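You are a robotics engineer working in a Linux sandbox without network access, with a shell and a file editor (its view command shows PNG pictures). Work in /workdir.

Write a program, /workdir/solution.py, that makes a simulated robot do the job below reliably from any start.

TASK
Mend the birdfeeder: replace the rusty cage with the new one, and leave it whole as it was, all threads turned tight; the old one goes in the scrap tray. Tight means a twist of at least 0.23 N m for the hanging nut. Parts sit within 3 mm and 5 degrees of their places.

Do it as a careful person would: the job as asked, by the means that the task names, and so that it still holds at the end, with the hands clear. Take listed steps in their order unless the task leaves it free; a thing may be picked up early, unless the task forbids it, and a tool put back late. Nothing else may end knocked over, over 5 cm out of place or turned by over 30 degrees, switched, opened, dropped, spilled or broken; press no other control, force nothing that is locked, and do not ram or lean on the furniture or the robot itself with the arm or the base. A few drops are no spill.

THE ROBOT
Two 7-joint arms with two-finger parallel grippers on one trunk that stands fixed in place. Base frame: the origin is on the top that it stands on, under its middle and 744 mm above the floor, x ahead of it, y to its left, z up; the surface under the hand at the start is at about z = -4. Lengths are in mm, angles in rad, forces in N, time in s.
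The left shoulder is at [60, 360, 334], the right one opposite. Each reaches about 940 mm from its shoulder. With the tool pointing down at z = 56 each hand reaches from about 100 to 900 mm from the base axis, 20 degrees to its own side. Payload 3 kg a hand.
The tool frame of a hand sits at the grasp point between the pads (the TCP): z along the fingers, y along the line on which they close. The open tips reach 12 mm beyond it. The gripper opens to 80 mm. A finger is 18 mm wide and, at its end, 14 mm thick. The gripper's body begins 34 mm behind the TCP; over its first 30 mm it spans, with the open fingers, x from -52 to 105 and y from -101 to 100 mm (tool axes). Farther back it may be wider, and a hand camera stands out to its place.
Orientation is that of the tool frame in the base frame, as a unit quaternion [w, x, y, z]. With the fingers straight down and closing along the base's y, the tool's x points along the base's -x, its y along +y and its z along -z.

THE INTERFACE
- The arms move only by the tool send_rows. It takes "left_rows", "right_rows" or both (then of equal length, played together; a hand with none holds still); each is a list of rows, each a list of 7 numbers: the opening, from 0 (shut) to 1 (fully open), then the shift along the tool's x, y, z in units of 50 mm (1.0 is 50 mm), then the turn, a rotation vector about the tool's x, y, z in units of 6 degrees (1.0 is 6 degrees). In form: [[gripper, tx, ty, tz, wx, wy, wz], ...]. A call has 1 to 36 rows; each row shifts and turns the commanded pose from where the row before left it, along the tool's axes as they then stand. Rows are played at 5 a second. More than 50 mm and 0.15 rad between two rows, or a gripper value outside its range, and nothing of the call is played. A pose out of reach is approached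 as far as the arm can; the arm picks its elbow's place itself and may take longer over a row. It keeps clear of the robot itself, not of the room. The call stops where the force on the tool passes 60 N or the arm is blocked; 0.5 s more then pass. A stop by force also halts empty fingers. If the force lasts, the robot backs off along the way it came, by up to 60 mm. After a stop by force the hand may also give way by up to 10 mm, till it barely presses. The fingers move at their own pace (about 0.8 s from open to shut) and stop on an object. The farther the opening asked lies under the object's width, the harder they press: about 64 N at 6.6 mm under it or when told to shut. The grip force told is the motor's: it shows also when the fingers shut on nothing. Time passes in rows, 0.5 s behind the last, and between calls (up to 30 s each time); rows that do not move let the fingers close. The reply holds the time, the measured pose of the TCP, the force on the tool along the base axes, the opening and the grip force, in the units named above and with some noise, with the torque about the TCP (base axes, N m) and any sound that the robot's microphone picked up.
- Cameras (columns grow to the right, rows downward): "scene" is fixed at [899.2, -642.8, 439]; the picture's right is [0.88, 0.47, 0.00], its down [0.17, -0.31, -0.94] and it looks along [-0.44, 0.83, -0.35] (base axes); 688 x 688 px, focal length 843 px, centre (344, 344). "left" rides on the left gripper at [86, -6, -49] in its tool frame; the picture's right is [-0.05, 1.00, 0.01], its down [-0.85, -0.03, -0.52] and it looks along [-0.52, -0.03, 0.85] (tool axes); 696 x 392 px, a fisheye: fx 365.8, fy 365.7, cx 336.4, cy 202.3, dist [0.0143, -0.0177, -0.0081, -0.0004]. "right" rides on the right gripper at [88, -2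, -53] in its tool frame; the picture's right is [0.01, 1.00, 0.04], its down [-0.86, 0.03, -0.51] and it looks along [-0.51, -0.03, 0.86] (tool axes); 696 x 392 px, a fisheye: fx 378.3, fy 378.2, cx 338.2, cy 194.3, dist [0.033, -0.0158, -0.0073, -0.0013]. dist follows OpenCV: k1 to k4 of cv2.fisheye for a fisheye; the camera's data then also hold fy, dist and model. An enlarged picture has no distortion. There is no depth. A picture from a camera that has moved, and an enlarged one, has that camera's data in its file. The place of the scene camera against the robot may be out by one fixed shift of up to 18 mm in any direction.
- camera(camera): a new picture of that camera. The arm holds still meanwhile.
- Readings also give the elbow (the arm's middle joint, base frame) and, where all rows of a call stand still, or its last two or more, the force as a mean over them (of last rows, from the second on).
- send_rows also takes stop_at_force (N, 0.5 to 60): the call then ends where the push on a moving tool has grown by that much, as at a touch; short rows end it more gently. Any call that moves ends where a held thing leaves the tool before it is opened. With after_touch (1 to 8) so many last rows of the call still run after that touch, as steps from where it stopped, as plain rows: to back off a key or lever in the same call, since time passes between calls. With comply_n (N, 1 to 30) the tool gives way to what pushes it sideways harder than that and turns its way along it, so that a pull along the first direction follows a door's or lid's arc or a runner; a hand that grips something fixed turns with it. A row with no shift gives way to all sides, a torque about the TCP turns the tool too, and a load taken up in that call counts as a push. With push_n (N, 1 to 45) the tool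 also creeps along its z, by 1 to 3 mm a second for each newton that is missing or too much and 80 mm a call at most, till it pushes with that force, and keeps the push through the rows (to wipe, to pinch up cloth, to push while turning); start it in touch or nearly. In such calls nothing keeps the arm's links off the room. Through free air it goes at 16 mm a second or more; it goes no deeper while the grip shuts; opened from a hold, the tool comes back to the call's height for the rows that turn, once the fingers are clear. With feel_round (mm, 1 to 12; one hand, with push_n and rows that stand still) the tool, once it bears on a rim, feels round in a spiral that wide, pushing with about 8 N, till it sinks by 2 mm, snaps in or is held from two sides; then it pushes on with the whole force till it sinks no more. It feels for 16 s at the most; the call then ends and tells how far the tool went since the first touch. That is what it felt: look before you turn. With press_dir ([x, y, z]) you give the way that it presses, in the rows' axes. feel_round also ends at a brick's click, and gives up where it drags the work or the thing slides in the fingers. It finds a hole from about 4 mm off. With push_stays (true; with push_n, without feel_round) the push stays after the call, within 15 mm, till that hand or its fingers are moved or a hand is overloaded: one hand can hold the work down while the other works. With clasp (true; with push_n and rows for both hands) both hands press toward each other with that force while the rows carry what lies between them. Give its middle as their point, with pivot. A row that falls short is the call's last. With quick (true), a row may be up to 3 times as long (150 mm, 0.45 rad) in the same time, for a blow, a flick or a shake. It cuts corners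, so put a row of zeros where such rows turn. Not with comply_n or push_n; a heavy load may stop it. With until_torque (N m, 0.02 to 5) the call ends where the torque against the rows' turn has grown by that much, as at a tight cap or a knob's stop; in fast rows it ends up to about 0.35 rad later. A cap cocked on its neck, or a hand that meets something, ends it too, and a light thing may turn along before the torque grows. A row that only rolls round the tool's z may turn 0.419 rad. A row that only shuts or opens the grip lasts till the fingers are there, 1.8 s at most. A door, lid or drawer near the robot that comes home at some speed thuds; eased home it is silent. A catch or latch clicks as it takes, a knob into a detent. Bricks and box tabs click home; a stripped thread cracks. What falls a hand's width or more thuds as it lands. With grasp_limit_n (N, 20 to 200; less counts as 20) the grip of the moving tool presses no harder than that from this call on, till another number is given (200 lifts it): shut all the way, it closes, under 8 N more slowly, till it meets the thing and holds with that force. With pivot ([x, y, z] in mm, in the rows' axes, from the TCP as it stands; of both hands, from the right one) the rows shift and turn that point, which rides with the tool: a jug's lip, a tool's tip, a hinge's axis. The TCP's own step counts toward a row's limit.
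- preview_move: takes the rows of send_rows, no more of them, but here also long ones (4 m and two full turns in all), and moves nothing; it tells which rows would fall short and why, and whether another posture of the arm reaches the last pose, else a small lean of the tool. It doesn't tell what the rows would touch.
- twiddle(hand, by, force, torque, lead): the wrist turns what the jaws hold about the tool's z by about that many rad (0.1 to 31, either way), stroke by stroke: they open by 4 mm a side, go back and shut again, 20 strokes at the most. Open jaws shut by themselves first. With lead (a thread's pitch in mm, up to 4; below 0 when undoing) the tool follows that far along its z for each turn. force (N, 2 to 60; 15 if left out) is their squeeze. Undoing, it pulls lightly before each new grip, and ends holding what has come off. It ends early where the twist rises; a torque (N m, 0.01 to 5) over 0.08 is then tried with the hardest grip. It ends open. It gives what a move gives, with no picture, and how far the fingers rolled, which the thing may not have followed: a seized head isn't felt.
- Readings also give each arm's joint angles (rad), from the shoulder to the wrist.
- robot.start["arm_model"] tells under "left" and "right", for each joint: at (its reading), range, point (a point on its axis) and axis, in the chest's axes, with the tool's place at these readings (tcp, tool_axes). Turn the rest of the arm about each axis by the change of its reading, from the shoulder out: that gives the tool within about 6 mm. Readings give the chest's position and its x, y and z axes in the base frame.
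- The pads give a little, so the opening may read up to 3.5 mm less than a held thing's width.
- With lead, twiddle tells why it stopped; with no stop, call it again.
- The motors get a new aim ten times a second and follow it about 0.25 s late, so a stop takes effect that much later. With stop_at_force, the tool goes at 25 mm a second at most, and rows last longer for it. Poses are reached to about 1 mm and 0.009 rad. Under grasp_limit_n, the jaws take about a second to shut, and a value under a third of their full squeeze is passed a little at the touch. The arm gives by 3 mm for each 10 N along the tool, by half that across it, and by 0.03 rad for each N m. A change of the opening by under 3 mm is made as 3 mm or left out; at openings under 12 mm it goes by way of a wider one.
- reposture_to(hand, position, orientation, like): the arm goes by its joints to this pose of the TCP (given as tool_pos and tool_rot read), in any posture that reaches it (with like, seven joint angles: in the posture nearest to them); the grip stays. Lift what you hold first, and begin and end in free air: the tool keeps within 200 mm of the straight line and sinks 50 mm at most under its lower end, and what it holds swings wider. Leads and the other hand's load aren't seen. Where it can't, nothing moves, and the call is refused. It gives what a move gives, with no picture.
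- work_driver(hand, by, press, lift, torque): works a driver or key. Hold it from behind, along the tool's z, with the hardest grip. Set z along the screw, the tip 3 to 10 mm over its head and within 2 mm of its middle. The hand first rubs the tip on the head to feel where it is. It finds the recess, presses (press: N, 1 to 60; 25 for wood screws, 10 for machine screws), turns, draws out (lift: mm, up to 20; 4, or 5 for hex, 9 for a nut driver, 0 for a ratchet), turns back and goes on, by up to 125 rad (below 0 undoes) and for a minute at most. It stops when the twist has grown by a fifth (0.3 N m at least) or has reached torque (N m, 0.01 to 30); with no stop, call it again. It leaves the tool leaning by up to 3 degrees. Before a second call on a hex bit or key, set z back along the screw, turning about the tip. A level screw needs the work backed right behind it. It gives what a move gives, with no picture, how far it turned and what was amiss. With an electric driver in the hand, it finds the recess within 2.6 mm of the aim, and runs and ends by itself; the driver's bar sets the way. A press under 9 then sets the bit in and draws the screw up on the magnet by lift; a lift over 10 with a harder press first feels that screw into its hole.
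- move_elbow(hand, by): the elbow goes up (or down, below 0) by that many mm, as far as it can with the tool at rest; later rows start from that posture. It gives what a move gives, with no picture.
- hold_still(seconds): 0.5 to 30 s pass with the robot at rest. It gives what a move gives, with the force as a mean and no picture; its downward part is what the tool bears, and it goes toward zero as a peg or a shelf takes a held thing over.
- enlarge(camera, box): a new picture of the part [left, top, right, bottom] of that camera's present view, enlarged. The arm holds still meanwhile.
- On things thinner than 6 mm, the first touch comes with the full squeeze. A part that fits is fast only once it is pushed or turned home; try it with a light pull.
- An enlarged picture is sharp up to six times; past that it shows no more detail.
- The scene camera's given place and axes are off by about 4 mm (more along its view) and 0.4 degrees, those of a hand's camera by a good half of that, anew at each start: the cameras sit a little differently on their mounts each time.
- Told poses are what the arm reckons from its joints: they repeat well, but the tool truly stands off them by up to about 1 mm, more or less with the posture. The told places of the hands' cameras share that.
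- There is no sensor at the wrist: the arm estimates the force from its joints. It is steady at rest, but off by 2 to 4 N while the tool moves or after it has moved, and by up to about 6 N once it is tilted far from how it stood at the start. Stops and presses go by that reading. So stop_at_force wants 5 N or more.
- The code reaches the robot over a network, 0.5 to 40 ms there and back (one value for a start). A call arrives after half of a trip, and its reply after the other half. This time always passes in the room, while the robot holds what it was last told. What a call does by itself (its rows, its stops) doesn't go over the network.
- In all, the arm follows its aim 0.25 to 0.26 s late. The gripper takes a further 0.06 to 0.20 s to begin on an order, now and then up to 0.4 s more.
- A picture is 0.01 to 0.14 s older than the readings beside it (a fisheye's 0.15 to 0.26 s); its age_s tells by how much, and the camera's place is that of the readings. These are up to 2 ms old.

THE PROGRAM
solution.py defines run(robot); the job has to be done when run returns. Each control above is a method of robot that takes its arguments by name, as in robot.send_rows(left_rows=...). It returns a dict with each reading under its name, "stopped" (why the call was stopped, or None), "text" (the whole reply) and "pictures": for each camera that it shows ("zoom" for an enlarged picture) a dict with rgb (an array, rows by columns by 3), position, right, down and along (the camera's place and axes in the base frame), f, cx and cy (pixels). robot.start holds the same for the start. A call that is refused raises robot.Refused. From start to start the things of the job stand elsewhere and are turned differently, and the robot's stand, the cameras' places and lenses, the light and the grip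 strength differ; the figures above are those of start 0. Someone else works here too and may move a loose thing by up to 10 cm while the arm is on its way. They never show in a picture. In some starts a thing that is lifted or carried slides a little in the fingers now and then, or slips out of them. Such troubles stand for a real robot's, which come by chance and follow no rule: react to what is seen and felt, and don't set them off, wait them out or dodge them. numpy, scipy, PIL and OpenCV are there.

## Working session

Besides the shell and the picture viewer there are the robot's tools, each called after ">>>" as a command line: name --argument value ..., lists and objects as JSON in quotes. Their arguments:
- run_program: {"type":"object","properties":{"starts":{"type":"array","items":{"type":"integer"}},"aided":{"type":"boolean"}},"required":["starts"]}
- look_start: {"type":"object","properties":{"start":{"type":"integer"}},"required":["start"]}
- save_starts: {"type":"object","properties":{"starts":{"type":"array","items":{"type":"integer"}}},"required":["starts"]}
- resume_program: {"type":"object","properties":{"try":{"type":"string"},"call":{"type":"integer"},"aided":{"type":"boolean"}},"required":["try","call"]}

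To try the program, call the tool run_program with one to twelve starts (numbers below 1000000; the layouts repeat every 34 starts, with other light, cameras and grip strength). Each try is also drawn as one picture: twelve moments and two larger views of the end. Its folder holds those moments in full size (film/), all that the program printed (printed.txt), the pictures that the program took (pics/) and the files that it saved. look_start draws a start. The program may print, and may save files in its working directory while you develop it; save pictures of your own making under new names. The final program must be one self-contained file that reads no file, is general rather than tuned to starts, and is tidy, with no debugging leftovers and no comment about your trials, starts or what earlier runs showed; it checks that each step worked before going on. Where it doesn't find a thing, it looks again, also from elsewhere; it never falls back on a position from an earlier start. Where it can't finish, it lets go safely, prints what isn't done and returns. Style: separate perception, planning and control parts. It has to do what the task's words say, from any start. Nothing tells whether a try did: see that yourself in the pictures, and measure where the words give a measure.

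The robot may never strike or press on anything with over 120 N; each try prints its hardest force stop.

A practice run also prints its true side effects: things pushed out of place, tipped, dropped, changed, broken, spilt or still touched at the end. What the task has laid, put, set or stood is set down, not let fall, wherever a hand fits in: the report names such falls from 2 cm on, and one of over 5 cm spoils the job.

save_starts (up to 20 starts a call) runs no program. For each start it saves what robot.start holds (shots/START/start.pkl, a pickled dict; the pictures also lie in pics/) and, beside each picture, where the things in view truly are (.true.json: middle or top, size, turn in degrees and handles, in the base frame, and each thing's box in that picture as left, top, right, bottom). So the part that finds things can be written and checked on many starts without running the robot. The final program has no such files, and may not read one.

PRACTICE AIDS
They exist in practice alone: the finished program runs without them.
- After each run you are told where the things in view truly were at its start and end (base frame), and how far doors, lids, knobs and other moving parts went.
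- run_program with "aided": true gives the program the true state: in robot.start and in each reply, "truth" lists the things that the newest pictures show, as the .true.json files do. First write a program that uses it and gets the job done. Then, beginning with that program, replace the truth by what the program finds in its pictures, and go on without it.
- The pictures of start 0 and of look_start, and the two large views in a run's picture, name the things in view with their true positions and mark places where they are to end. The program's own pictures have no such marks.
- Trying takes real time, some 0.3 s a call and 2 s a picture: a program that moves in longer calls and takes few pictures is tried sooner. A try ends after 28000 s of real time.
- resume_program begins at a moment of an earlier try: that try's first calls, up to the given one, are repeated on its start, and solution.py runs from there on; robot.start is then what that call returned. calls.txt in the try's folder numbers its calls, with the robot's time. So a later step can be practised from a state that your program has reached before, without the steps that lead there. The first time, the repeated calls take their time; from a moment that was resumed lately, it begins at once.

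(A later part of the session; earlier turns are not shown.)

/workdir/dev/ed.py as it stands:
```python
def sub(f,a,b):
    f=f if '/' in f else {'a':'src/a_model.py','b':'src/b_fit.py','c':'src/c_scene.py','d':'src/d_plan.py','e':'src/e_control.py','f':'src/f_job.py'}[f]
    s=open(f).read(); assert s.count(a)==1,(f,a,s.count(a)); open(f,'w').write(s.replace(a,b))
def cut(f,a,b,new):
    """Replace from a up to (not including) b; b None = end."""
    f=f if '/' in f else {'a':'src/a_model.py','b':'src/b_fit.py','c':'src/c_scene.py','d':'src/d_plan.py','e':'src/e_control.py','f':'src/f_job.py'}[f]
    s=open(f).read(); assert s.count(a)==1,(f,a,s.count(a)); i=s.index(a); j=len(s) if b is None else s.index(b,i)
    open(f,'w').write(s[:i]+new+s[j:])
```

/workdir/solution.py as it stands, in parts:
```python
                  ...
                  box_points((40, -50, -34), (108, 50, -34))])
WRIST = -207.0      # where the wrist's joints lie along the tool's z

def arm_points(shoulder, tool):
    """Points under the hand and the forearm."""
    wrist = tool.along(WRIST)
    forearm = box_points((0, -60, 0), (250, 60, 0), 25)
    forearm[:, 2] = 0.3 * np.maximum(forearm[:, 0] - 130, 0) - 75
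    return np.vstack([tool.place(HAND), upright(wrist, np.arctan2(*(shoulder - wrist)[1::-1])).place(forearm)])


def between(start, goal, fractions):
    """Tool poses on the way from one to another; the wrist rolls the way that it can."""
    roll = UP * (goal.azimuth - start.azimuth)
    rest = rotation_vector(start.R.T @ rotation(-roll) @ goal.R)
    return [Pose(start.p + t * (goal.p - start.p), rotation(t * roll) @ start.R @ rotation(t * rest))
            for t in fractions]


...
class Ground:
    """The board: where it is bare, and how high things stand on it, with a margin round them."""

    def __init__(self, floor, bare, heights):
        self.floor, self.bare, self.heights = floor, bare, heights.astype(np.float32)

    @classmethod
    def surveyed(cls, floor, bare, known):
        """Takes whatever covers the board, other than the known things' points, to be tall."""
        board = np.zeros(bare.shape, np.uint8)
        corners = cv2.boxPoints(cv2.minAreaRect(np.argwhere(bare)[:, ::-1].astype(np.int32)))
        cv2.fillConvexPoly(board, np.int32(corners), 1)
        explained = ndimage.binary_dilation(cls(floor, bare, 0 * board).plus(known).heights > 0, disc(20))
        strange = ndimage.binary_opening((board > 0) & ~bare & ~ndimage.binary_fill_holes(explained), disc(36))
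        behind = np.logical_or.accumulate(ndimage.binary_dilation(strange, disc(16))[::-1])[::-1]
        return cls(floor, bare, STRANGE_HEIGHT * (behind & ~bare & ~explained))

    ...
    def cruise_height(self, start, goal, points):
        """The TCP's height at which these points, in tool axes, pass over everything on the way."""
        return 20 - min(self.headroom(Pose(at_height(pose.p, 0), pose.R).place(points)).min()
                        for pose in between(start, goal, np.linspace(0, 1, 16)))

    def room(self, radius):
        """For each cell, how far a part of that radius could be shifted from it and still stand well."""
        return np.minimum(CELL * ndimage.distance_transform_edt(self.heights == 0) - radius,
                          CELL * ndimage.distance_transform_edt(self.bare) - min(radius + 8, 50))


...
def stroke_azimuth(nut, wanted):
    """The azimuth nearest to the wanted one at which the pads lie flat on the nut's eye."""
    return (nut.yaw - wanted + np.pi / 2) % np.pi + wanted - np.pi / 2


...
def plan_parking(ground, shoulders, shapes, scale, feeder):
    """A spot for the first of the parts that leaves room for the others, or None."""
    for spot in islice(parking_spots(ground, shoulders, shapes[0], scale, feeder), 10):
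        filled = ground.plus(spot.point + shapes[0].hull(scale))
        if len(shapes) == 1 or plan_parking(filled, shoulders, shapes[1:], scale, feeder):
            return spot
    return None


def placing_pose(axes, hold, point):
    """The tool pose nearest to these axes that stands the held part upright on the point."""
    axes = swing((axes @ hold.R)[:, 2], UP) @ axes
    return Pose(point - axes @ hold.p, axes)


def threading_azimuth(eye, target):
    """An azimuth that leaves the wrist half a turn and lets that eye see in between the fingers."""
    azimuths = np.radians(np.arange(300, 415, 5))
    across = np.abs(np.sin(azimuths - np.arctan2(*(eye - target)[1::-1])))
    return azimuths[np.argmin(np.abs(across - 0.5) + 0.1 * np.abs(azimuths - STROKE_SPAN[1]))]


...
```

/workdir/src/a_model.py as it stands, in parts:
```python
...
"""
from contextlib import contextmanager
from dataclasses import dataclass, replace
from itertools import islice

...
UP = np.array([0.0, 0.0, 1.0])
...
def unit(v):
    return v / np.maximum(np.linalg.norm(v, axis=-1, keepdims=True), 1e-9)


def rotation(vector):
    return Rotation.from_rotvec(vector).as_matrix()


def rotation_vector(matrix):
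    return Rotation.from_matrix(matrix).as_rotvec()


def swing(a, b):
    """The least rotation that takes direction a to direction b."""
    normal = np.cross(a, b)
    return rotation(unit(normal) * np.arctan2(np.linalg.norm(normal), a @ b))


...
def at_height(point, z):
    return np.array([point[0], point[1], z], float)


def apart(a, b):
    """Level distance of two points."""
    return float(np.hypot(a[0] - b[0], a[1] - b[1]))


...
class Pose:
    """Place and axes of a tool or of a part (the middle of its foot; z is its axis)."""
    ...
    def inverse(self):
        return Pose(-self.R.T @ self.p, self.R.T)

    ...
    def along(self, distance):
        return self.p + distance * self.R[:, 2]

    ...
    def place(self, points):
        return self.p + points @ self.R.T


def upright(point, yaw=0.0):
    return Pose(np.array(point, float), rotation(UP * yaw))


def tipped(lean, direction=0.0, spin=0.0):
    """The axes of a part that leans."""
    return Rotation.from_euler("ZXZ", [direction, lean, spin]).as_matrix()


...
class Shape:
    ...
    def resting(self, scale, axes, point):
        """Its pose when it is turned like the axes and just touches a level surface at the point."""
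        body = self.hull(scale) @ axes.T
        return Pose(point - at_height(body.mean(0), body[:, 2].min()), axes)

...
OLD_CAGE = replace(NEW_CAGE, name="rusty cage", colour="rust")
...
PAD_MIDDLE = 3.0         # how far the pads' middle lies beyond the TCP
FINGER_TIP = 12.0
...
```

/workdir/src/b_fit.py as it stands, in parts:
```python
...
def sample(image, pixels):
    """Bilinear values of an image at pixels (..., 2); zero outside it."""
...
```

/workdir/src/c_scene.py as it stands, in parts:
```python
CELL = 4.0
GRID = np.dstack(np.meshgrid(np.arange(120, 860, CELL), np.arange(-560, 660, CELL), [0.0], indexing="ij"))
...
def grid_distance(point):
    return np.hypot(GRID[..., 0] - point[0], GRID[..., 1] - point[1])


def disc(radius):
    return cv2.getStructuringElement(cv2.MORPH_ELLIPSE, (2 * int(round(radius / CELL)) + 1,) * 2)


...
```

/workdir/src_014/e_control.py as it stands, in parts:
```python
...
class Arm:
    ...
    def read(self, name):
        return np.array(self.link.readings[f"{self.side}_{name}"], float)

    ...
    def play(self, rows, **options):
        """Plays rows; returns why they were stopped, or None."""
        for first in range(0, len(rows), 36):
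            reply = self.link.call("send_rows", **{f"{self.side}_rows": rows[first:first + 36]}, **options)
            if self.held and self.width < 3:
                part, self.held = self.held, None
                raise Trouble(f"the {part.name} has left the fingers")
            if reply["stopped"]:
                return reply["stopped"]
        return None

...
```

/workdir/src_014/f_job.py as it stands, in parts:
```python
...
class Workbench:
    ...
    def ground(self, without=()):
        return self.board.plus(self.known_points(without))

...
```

View /workdir/start0/pics/000_scene.png

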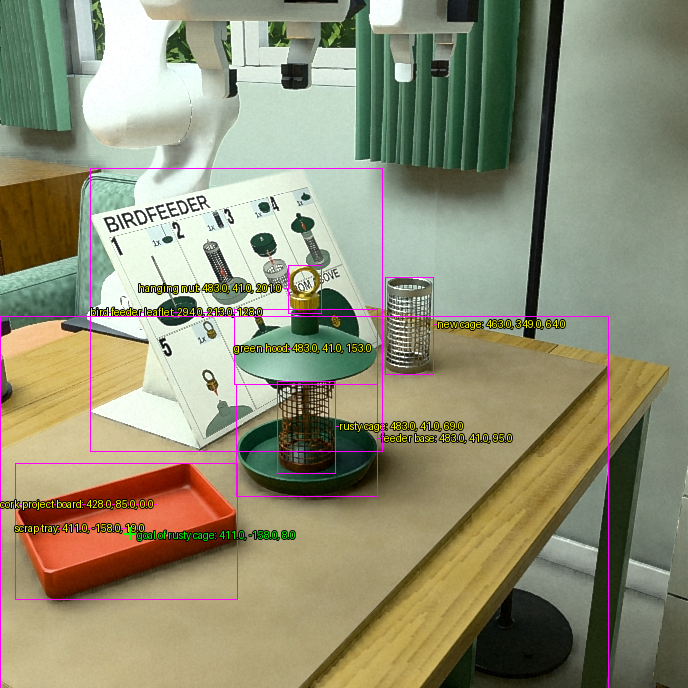

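```bash
cd /workdir && ls runs | tail -30; ls dev; ls runs/014* | head -40; cat dev/ik.py; cat dev/t9.py; cat dev/nv.py
```

```text
010_start4
010_start8
011_start11
011_start13
011_start14
011_start2
012_start1
012_start14
012_start4
012_start8
013_start0
013_start14
013_start2
013_start3
013_start4
013_start5
013_start6
013_start8
014_start1
014_start10
014_start11
014_start12
014_start13
014_start14
014_start15
014_start16
014_start17
014_start2
014_start7
014_start9
a.png
b.png
ba.py
e1.py
e2.py
e3.py
e4.py
e5.py
e6.py
e7.py
e8.py
ed.py
harness.py
ik.py
kv.py
lib0.py
m0.png
m1.png
mk.sh
mont.py
nv.py
pv.py
refit.py
show.sh
slides.py
t1.py
t10.py
t2.py
t3.py
t4.py
t5.py
t6.py
t7.py
t8.py
t9.py
tq.py
runs/014_start1:
calls.txt
film
film.png
log.txt
moves.txt
notes.pkl
pics
printed.txt
solution.py

runs/014_start10:
calls.txt
film
film.png
log.txt
moves.txt
notes.pkl
pics
printed.txt
solution.py

runs/014_start11:
calls.txt
film
film.png
log.txt
moves.txt
notes.pkl
pics
printed.txt
solution.py

runs/014_start12:
calls.txt
film
film.png
log.txt
moves.txt
notes.pkl
import pickle, json, numpy as np, sys
from scipy.spatial.transform import Rotation as Rot
sys.path.insert(0,'dev')
UP=np.array([0,0,1.])
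def frame(az, tilt=0.0):
    d = np.array([np.cos(az), np.sin(az), 0])
    z = np.sin(tilt) * d - np.cos(tilt) * UP
    x = np.cos(tilt) * d + np.sin(tilt) * UP
    return np.column_stack([x, np.cross(z, x), z])
import cv2
def rot(v): return cv2.Rodrigues(np.asarray(v,float))[0]
class Kin:
    def __init__(s, m, chest):
        s.q0=np.array(m['at']); s.rng=np.array(m['range']); s.pt=np.array(m['point'])+chest; s.ax=np.array(m['axis']); s.ax/=np.linalg.norm(s.ax,axis=1)[:,None]
        s.tcp=np.array(m['tcp'])+chest; s.R0=np.array(m['tool_axes']).T
    def fk(s,q):
        R=np.eye(3); t=np.zeros(3); P=[];A=[]
        for i in range(7):
            P.append(R@s.pt[i]+t); A.append(R@s.ax[i])
            Ri=rot(s.ax[i]*(q[i]-s.q0[i])); t=t+R@(s.pt[i]-Ri@s.pt[i]); R=R@Ri
        return R@s.tcp+t, R@s.R0, np.array(P), np.array(A)
    def ik(s,p,R,q,n=60):
        q=q.copy(); mid=s.rng.mean(1); half=np.diff(s.rng)[:,0]/2
        for it in range(n):
            p1,R1,P,A=s.fk(q)
            e=np.r_[(p-p1)/300, cv2.Rodrigues(R@R1.T)[0][:,0]]
            J=np.vstack([np.cross(A,p1-P).T/300,A.T])
            Jp=J.T@np.linalg.inv(J@J.T+1e-3*np.eye(6))
            u=(q-mid)/half
            dq=Jp@e+(np.eye(7)-Jp@J)@(-0.3*u**5-0.02*u)*(it<n-3)
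            q=np.clip(q+dq*min(1,0.3/np.abs(dq).max()),s.rng[:,0]+.02,s.rng[:,1]-.02)
        return q,np.linalg.norm(e)<0.01
if __name__=='__main__':
    np.set_printoptions(precision=2,suppress=True,linewidth=150)
    st=pickle.load(open('shots/0/start.pkl','rb'))
    for side,pts,azs in (('right',[(482,106),(577,114),(540,-40),(330,-150),(450,-230),(600,-200)],range(90,480,30)),('left',[(482,106),(550,-40),(577,114),(430,222),(463,349),(638,289)],range(-120,300,30))):
        K=Kin(st['arm_model'][side],np.array([0,0,334.]))
        print(side,'      ',' '.join(f'{a:5d}' for a in azs))
        for x,y in pts:
          for z in (20,120,300):
            out=[]
            for az in azs:
                q=K.q0; ok=True
                for k in np.linspace(0.1,1,10):
                    q,o=K.ik(K.tcp*(1-k)+k*np.array([x,y,z]),frame(np.radians(180+(az-180)*k),np.radians(45)*k),q,10)
                m=np.min(np.minimum(q-K.rng[:,0],K.rng[:,1]-q))
                out.append(f'{m:5.2f}' if o else '    -')
            print(f'{x:4d}{y:5d}{z:4d}',' '.join(out))
exec(open('dev/pv.py').read())
import types,re
def bench_at(run, i):
    N=notes(run); n=N[i]; V=nviews(n); T=n['views'][-1]['data']['T']; k=int(run.split('start')[1])%34
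    W=Workbench(types.SimpleNamespace(start=pickle.load(open(f'shots/{k}/start.pkl','rb'))))
    W.note_feeder(tpose(T,'feeder base').p+UP*.5,n['scale']); W.poses[NEW_CAGE]=tpose(T,'new cage')
    W.tray=find_tray(V,W.floor); bare=bare_board(V,W.floor,W.poses[BASE].p); W.board=Ground.surveyed(W.floor,bare,W.known_points())
    return W,V
def first_park(run):
    L=open(f'runs/{run}/log.txt').read(); return int(re.findall(r'fit(\d+) feeder v',L[:L.index('> park')])[-1])
def show(W,spots=()):
    g=W.ground(); im=np.dstack([np.clip(g.heights,0,255)+60*(g.heights>0),g.bare*160,0*g.heights]).clip(0,255).astype(np.uint8)
    im=cv2.resize(im,None,fx=2,fy=2,interpolation=0)
    for p,r in spots: c=(p-GRID[0,0])/2; cv2.circle(im,(int(c[1]),int(c[0])),int(r/2),(255,255,255),1)
    return im
if __name__=='__main__':
    ims=[];R=sys.argv[1:]
    for run in R:
        W,V=bench_at(run,first_park(run)); g=W.ground().plus(W.tray_middle+OLD_CAGE.hull(W.scale)); S=[]; parts=[NUT,HOOD,COLLAR]; t=time.time()
        for j,p in enumerate(parts):
            s=plan_parking(g,W.shoulders,parts[j:],W.scale,W.poses[BASE].p)
            if s: S.append((s.point,p.radius*W.scale)); g=g.plus(s.point+p.hull(W.scale))
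            print(run if j==0 else '',s and (s.point[:2].tolist(),s.side[0],round(np.degrees(Pose(0,s.axes).azimuth))),end='')
        print(f' {time.time()-t:.1f}s'); ims.append(show(W,S))
    mont(ims,min(4,len(R)),600 if len(R)<3 else 305,labels=R)
# usage: nv.py cols size run fit fit ... [run fit ...]
exec(open('dev/pv.py').read())
ims=[];L=[]
for a in sys.argv[3:]:
    if 'start' in a: N=notes(a); continue
    n=N[int(a)]
    for v in nviews(n): ims.append(draw(v,[(nshape(n),n['pose'],n['scale'])])); L.append(f"{n['run']} {a}")
mont(ims,int(sys.argv[1]),int(sys.argv[2]),labels=L)
```

```bash
cd /workdir && cat > src/d_plan.py <<'EOF'
# ======================================================================================
# Planning: grips, ways and parking places
# ======================================================================================

# The rod stands out of a part by more than the fingers' length, so the hand leans aside.
GRIP_TILT = np.pi / 4
GRIP_AZIMUTHS = {"right": np.radians([125, 105, 145, 85, 165]), "left": np.radians([220, 200, 240, 180, 260, 160])}
STROKE_SPAN = np.radians([160, 340])      # the right wrist turns the nut between these azimuths
AZIMUTHS = np.radians(sorted(range(75, 390, 15), key=lambda angle: abs(angle - 215)))
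TILTS = np.radians(np.arange(-60, 61, 5))
STRANGE_HEIGHT = 300.0                    # allowed for anything on the board that is not part of the job
MARGIN = 12.0
FINGER_ROOM = 28.0                        # the fingers come down this much wider than the part
STANDING = 0.1                            # a part that leans by less stands upright


def box_points(low, high, spacing=14.0):
    axes = [np.linspace(a, b, int(np.ceil((b - a) / spacing)) + 1) for a, b in zip(low, high)]
    return np.stack(np.meshgrid(*axes), -1).reshape(-1, 3)


FINGER = np.vstack([box_points((-9, 0, -6), (9, 14, FINGER_TIP)), box_points((-12, 0, -22), (12, 28, -22))])
PALM = np.vstack([box_points((-24, -102, -34), (24, 102, -34)),
                  box_points((-32, -102, -100), (-32, 102, -45)),
                  box_points((-54, -40, -100), (-54, 40, -58)),
                  box_points((-48, -45, -290), (-48, 45, -100)),
                  box_points((40, -50, -34), (108, 50, -34)),
                  box_points((115, -50, -95), (115, 50, -50))])
WRIST = -207.0      # where the wrist's joints lie along the tool's z


def hand_points(width):
    finger = FINGER + (0, min(width, 80) / 2, 0)
    return np.vstack([finger, finger * (1, -1, 1), PALM])


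def arm_points(shoulder, tool, width):
    """Points under the hand and the forearm."""
    wrist = tool.along(WRIST)
    forearm = box_points((0, -60, 0), (250, 60, 0), 25)
    forearm[:, 2] = 0.3 * np.maximum(forearm[:, 0] - 130, 0) - 75
    forearm = upright(wrist, np.arctan2(*(shoulder - wrist)[1::-1])).place(forearm)
    return np.vstack([tool.place(hand_points(width)), forearm])


def between(start, goal, fractions):
    """Tool poses on the way from one to another; the wrist rolls the way that it can."""
    roll = UP * (goal.azimuth - start.azimuth)
    rest = rotation_vector(start.R.T @ rotation(-roll) @ goal.R)
    return [Pose(start.p + t * (goal.p - start.p), rotation(t * roll) @ start.R @ rotation(t * rest))
            for t in fractions]


def within_reach(shoulder, tool):
    """Whether the arm gets there with its wrist rolled within range, over the bench and off the other arm."""
    back = shoulder - tool.along(WRIST)
    return (300 < np.linalg.norm(back) < 770 and -70 < back[1] * np.sign(shoulder[1]) < 570
            and np.arctan2(*(back @ tool.R)[1::-1]) > -1.75)


class Ground:
    """The board: where it is bare, and how high things stand on it, with a margin round them."""

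    def __init__(self, floor, bare, heights):
        self.floor, self.bare, self.heights = floor, bare, heights.astype(np.float32)

    @classmethod
    def surveyed(cls, floor, bare, known):
        """Takes whatever covers the board, other than the known things' points, to be tall."""
        board = np.zeros(bare.shape, np.uint8)
        corners = cv2.boxPoints(cv2.minAreaRect(np.argwhere(bare)[:, ::-1].astype(np.int32)))
        cv2.fillConvexPoly(board, np.int32(corners), 1)
        explained = ndimage.binary_dilation(cls(floor, bare, 0 * board).plus(known).heights > 0, disc(20))
        strange = ndimage.binary_opening((board > 0) & ~bare & ~ndimage.binary_fill_holes(explained), disc(36))
        behind = np.logical_or.accumulate(ndimage.binary_dilation(strange, disc(16))[::-1])[::-1]
        return cls(floor, bare, STRANGE_HEIGHT * (behind & ~bare & ~explained))

    def plus(self, points):
        heights = np.zeros(self.heights.shape, np.float32)
        cells = np.clip(np.round((points - GRID[0, 0])[:, :2] / CELL).astype(int), 0, np.array(heights.shape) - 1)
        np.maximum.at(heights, tuple(cells.T), np.maximum(points[:, 2] - self.floor, 5))
        return Ground(self.floor, self.bare, np.maximum(self.heights, cv2.dilate(heights, disc(MARGIN))))

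    @cached_property
    def trimmed(self):
        """The same with hardly any margin."""
        return Ground(self.floor, self.bare, cv2.erode(self.heights, disc(MARGIN - CELL)))

    def headroom(self, points):
        return points[..., 2] - self.floor - sample(self.heights, (points - GRID[0, 0])[..., 1::-1] / CELL)

    def cruise_height(self, start, goal, points):
        """The TCP's height at which these points, in tool axes, pass over everything on the way."""
        swept = np.vstack([Pose(at_height(pose.p, 0), pose.R).place(points)
                           for pose in between(start, goal, np.linspace(0, 1, 30))])
        return max(20 - self.headroom(swept).min(), self.floor + 55 - swept[:, 2].min())

    def room(self, radius):
        """For each cell, how far a part of that radius could be shifted from it and still stand well."""
        return np.minimum(CELL * ndimage.distance_transform_edt(self.heights == 0) - radius,
                          CELL * ndimage.distance_transform_edt(self.bare) - min(radius + 8, 50))


@dataclass
class Grip:
    """A hand on a part."""
    side: str
    tool: Pose
    pose: Pose           # of the part
    reachable: bool
    touching: int        # number of the arm's points that would touch something
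    crowding: int        # number of those that come near something

    @property
    def free(self):
        return self.reachable and not self.touching


def grip_pose(shape, pose, scale, axes):
    """A part is held high if the fingers come from above it, and by its middle if from its side."""
    height = shape.hold - 6 + 6 * np.clip(-axes[:, 2] @ pose.R[:, 2] / 0.7, -1.2, 1)
    return Pose(pose.along(scale * height) - PAD_MIDDLE * axes[:, 2], axes)


def placing_pose(axes, hold, point):
    """The tool pose nearest to these axes that stands the held part upright on the point."""
    axes = swing((axes @ hold.R)[:, 2], UP) @ axes
    return Pose(point - axes @ hold.p, axes)


def stroke_azimuth(nut, wanted):
    """The azimuth nearest to the wanted one at which the pads lie flat on the nut's eye."""
    return (nut.yaw - wanted + np.pi / 2) % np.pi + wanted - np.pi / 2


def threading_azimuth(eye, target):
    """An azimuth that leaves the wrist half a turn and lets that eye see in between the fingers."""
    azimuths = np.radians(np.arange(300, 415, 5))
    across = np.abs(np.sin(azimuths - np.arctan2(*(eye - target)[1::-1])))
    return azimuths[np.argmin(np.abs(across - 0.5) + 0.1 * np.abs(azimuths - STROKE_SPAN[1]))]


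@dataclass
class Planner:
    ground: Ground
    shoulders: dict
    scale: float
    feeder: np.ndarray

    def plus(self, points):
        return replace(self, ground=self.ground.plus(points))

    def judge(self, shape, pose, side, tool):
        points = arm_points(self.shoulders[side], tool, self.scale * shape.waist + FINGER_ROOM)
        fingertips = np.linalg.norm((points - tool.p) @ tool.R[:, ::2], axis=1) < 16
        points[fingertips, 2] += 5
        return Grip(side, tool, pose, within_reach(self.shoulders[side], tool),
                    np.sum(self.ground.trimmed.headroom(points) < 2), np.sum(self.ground.headroom(points) < 2))

    def effort(self, grip):
        return (30 * grip.crowding + apart(self.shoulders[grip.side], grip.pose.p)
                + 60 * abs(grip.tool.azimuth - GRIP_AZIMUTHS[grip.side][0]))

    def working_grips(self, shape, pose):
        """The grips with which a standing part can go on and off the rod, the handiest first."""
        if shape.ring:
            choices = [("right", tool_axes(azimuth)) for azimuth in AZIMUTHS if abs(np.sin(azimuth - pose.yaw)) < 0.7]
        else:
            sides = ["right"] if shape is OLD_CAGE else GRIP_AZIMUTHS
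            choices = [(side, tool_axes(azimuth, GRIP_TILT)) for side in sides for azimuth in GRIP_AZIMUTHS[side]]
        for side, axes in choices:
            yield self.judge(shape, pose, side, grip_pose(shape, pose, self.scale, swing(UP, pose.R[:, 2]) @ axes))

    def working_grip(self, shape, pose, side=None):
        """The one that leaves the hand the most room; on the nut, best with the pads along its eye."""
        def cost(grip):
            askew = abs(grip.tool.R[:, 1] @ pose.R[:, 0]) + (grip.tool.azimuth < 2.5) if shape.ring else 0
            return not grip.reachable, grip.touching, self.effort(grip) + 400 * askew
        return min((grip for grip in self.working_grips(shape, pose) if side in (None, grip.side)), key=cost)

    def parking_spots(self, shape):
        """Grips on the part at places where it can be set down and taken up again, the best first."""
        room = self.ground.room(self.scale * shape.radius)
        cost = (grid_distance(self.feeder) - 6 * np.minimum(room, 30)
                + 2 * np.maximum(self.feeder[0] - 120 - GRID[..., 0], 0))
        cost[room < 0] = np.inf
        while np.isfinite(cost.min()):
            point = GRID[np.unravel_index(cost.argmin(), cost.shape)] + self.ground.floor * UP
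            side = "left" if point[1] > self.feeder[1] else "right"
            grips = (grip for yaw in ((0.6, 2.2) if shape.ring else (0,))
                     for grip in self.working_grips(shape, upright(point, yaw)))
            spot = next((grip for grip in grips if grip.side == side and grip.free and not grip.crowding), None)
            cost[grid_distance(point) < (50 if spot else 12)] = np.inf
            if spot:
                yield spot

    def parking(self, shapes):
        """A spot for the first of the parts that leaves room for the others, or None."""
        for spot in islice(self.parking_spots(shapes[0]), 10):
            if len(shapes) == 1 or self.plus(spot.pose.place(shapes[0].hull(self.scale))).parking(shapes[1:]):
                return spot
        return None

    def righting(self, shape, hold):
        """The least lean at which a held part can be set down without toppling, and the tool's tilt for it."""
        ups = np.array([tool_axes(0, tilt)[2] for tilt in TILTS])
        leans = np.arccos(np.clip(ups @ hold.R[:, 2], -1, 1))
        lowest = (np.vstack([hold.place(shape.hull(self.scale)), FINGER]) @ ups.T).min(0)
        ruled_out = ((PALM @ ups.T).min(0) < lowest + 2) | (leans > 0.3) & (leans < 1.35)
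        return min(zip(leans + np.pi * ruled_out, TILTS))

    def rescue_grips(self, shape, pose):
        """All grips from above across the axis of a part, however it lies."""
        hull = shape.hull(self.scale)
        for axes in (tool_axes(azimuth, tilt) for azimuth in AZIMUTHS for tilt in TILTS):
            skew = axes[:, 1] @ pose.R[:, 2]
            if abs(skew) < 0.3:
                axes = swing(axes[:, 1], unit(axes[:, 1] - skew * pose.R[:, 2])) @ axes
                tool = grip_pose(shape, pose, self.scale, axes)
                x, y, z = (tool.inverse() @ pose).place(hull).T
                between_pads = (np.abs(x) < 9) & (z < FINGER_TIP)
                if z.min() > -33 and np.abs(y[between_pads]).max() < self.scale * shape.waist / 2 + 0.5:
                    yield from (self.judge(shape, pose, side, tool) for side in self.shoulders)

    def rescue_grip(self, shape, pose):
        """The free grip that lets a part be turned the most upright, or None."""
        def cost(grip):
            lean, tilt = self.righting(shape, grip.tool.inverse() @ grip.pose)
            return self.effort(grip) + 3000 * lean + 200 * abs(tilt)
        poses = [pose]
        if shape.reversible:
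            poses.append(Pose(pose.along(self.scale * shape.height), pose.R @ tipped(np.pi)))
        return min((grip for end in poses for grip in self.rescue_grips(shape, end) if grip.free), key=cost, default=None)

    def setting_down(self, shape, side, hold):
        """The tool pose that sets a held part on a parking spot, as upright as can be; or None."""
        tilt = self.righting(shape, hold)[1]
        for spot in self.parking_spots(shape):
            for azimuth in AZIMUTHS:
                pose = shape.resting(self.scale, tool_axes(azimuth, tilt) @ hold.R, spot.pose.p)
                grip = self.judge(shape, pose, side, pose @ hold.inverse())
                if grip.free and not grip.crowding:
                    return grip.tool
        return None
EOF
python3 - <<'EOF'
exec(open('dev/ed.py').read())
sub('a','from contextlib import contextmanager\n','from collections import Counter\nfrom contextlib import contextmanager\n')
sub('a','from itertools import islice','from functools import cached_property\nfrom itertools import islice')
sub('e','if self.held and self.width < 3:','if self.held and self.width < (2.5 if self.held.ring else 12):')
EOF
cat dev/pv.py; grep -n "find_part" -r src_014 | head; sed -n '/^def find_part/,/^def calibrate/p' src_014/c_scene.py
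```

```text
import sys, glob, json, time
sys.path.insert(0, 'dev')
from kv import *
from PIL import Image
for f in sorted(glob.glob('src/[a-z]_*.py')): exec(open(f).read())
np.set_printoptions(precision=2, suppress=True, linewidth=170)
TN = {'feeder base': BASE, 'new cage': NEW_CAGE, 'rusty cage': OLD_CAGE, 'green collar': COLLAR, 'green hood': HOOD, 'hanging nut': NUT}
def tool_of(d):
    c = d['cam']; w, x, y, z = d['read'][c + '_tool_rot']
    return Pose(np.array(d['read'][c + '_tool_pos']), Rotation.from_quat([x, y, z, w]).as_matrix())
def kview(f):
    d = load(f); c = d['cam']
    v = View(d['pic'], d.get('shift', 0.0), None if c == 'scene' else (tool_of(d), d['read'][c + '_grip_width'])); v.T = d['T']; v.d = d
    return v
def pview(f):
    p = json.load(open(f[:-4] + '.json')); p['rgb'] = np.array(Image.open(f).convert('RGB')); return View(p)
def tpose(T, n): t = T[n]; return upright([*t['centre'][:2], t['foot_top_z'][0]], np.radians(t['yaw']))
def draw(v, items, im=None):
    im = v.data['rgb'].copy() if im is None else im
    for shape, pose, s in items:
        P, _ = outline(shape, pose, s, v)
        for u in v.project(pose.p + s * P @ pose.R.T): cv2.circle(im, (int(u[0] * 16), int(u[1] * 16)), 24, (255, 0, 255), -1, cv2.LINE_AA, 4)
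    return im
SH = {s.name: s for s in (BASE, ROD, NEW_CAGE, OLD_CAGE, COLLAR, HOOD, NUT, FEEDER)}
def notes(run):
    out = {}
    with open(f'runs/{run}/notes.pkl', 'rb') as f:
        while True:
            try: n = pickle.load(f)
            except EOFError: return out
            n['run'] = run; n['pose'] = Pose(*n['pose']); n['guess'] = Pose(*n['guess']); n['name'] = n['shape']['name']; out[n['i']] = n
def nviews(n):
    V = []
    for v in n['views']:
        d = dict(v['data']); d['rgb'] = np.array(Image.open(picfile(n['run'], d)).convert('RGB'))
        V.append(View(d, v['eye'] - d['position'], v['hand'] and (Pose(*v['hand'][:2]), v['hand'][2])))
    return V
def nshape(n): return replace(SH[n['name']], cover=n['shape']['cover'])
_PF = {}
def picfile(run, d):
    key = lambda p: (*np.round(p['position'], 1), round(p['cx'], 1), round(p['age_s'], 3))
    if run not in _PF: _PF[run] = {key(j): f[:-4] + 'png' for f in glob.glob(f'runs/{run}/pics/*.json') if 'age_s' in (j := json.load(open(f)))}
    return _PF[run][key(d)]
src_014/f_job.py:131:        fit = find_part(views, shape, rests, self.scale, region)
src_014/c_scene.py:48:def find_part(views, shape, rests, scale, region):
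def find_part(views, shape, rests, scale, region):
    """The best fit of a part that rests in one of the given ways somewhere in a region."""
    guesses = [guess for rest in rests for guess in sweep(views, shape, rest, scale, region)]
    guesses = sorted(guesses, key=lambda guess: -guess[0])[:4]
    fits = [fit_part(views, shape, pose, scale, likely(4, 3, yaw=0.4)) for _, pose in guesses]
    return max(fits, key=lambda fit: fit.quality, default=None)


def calibrate(sightings):
```

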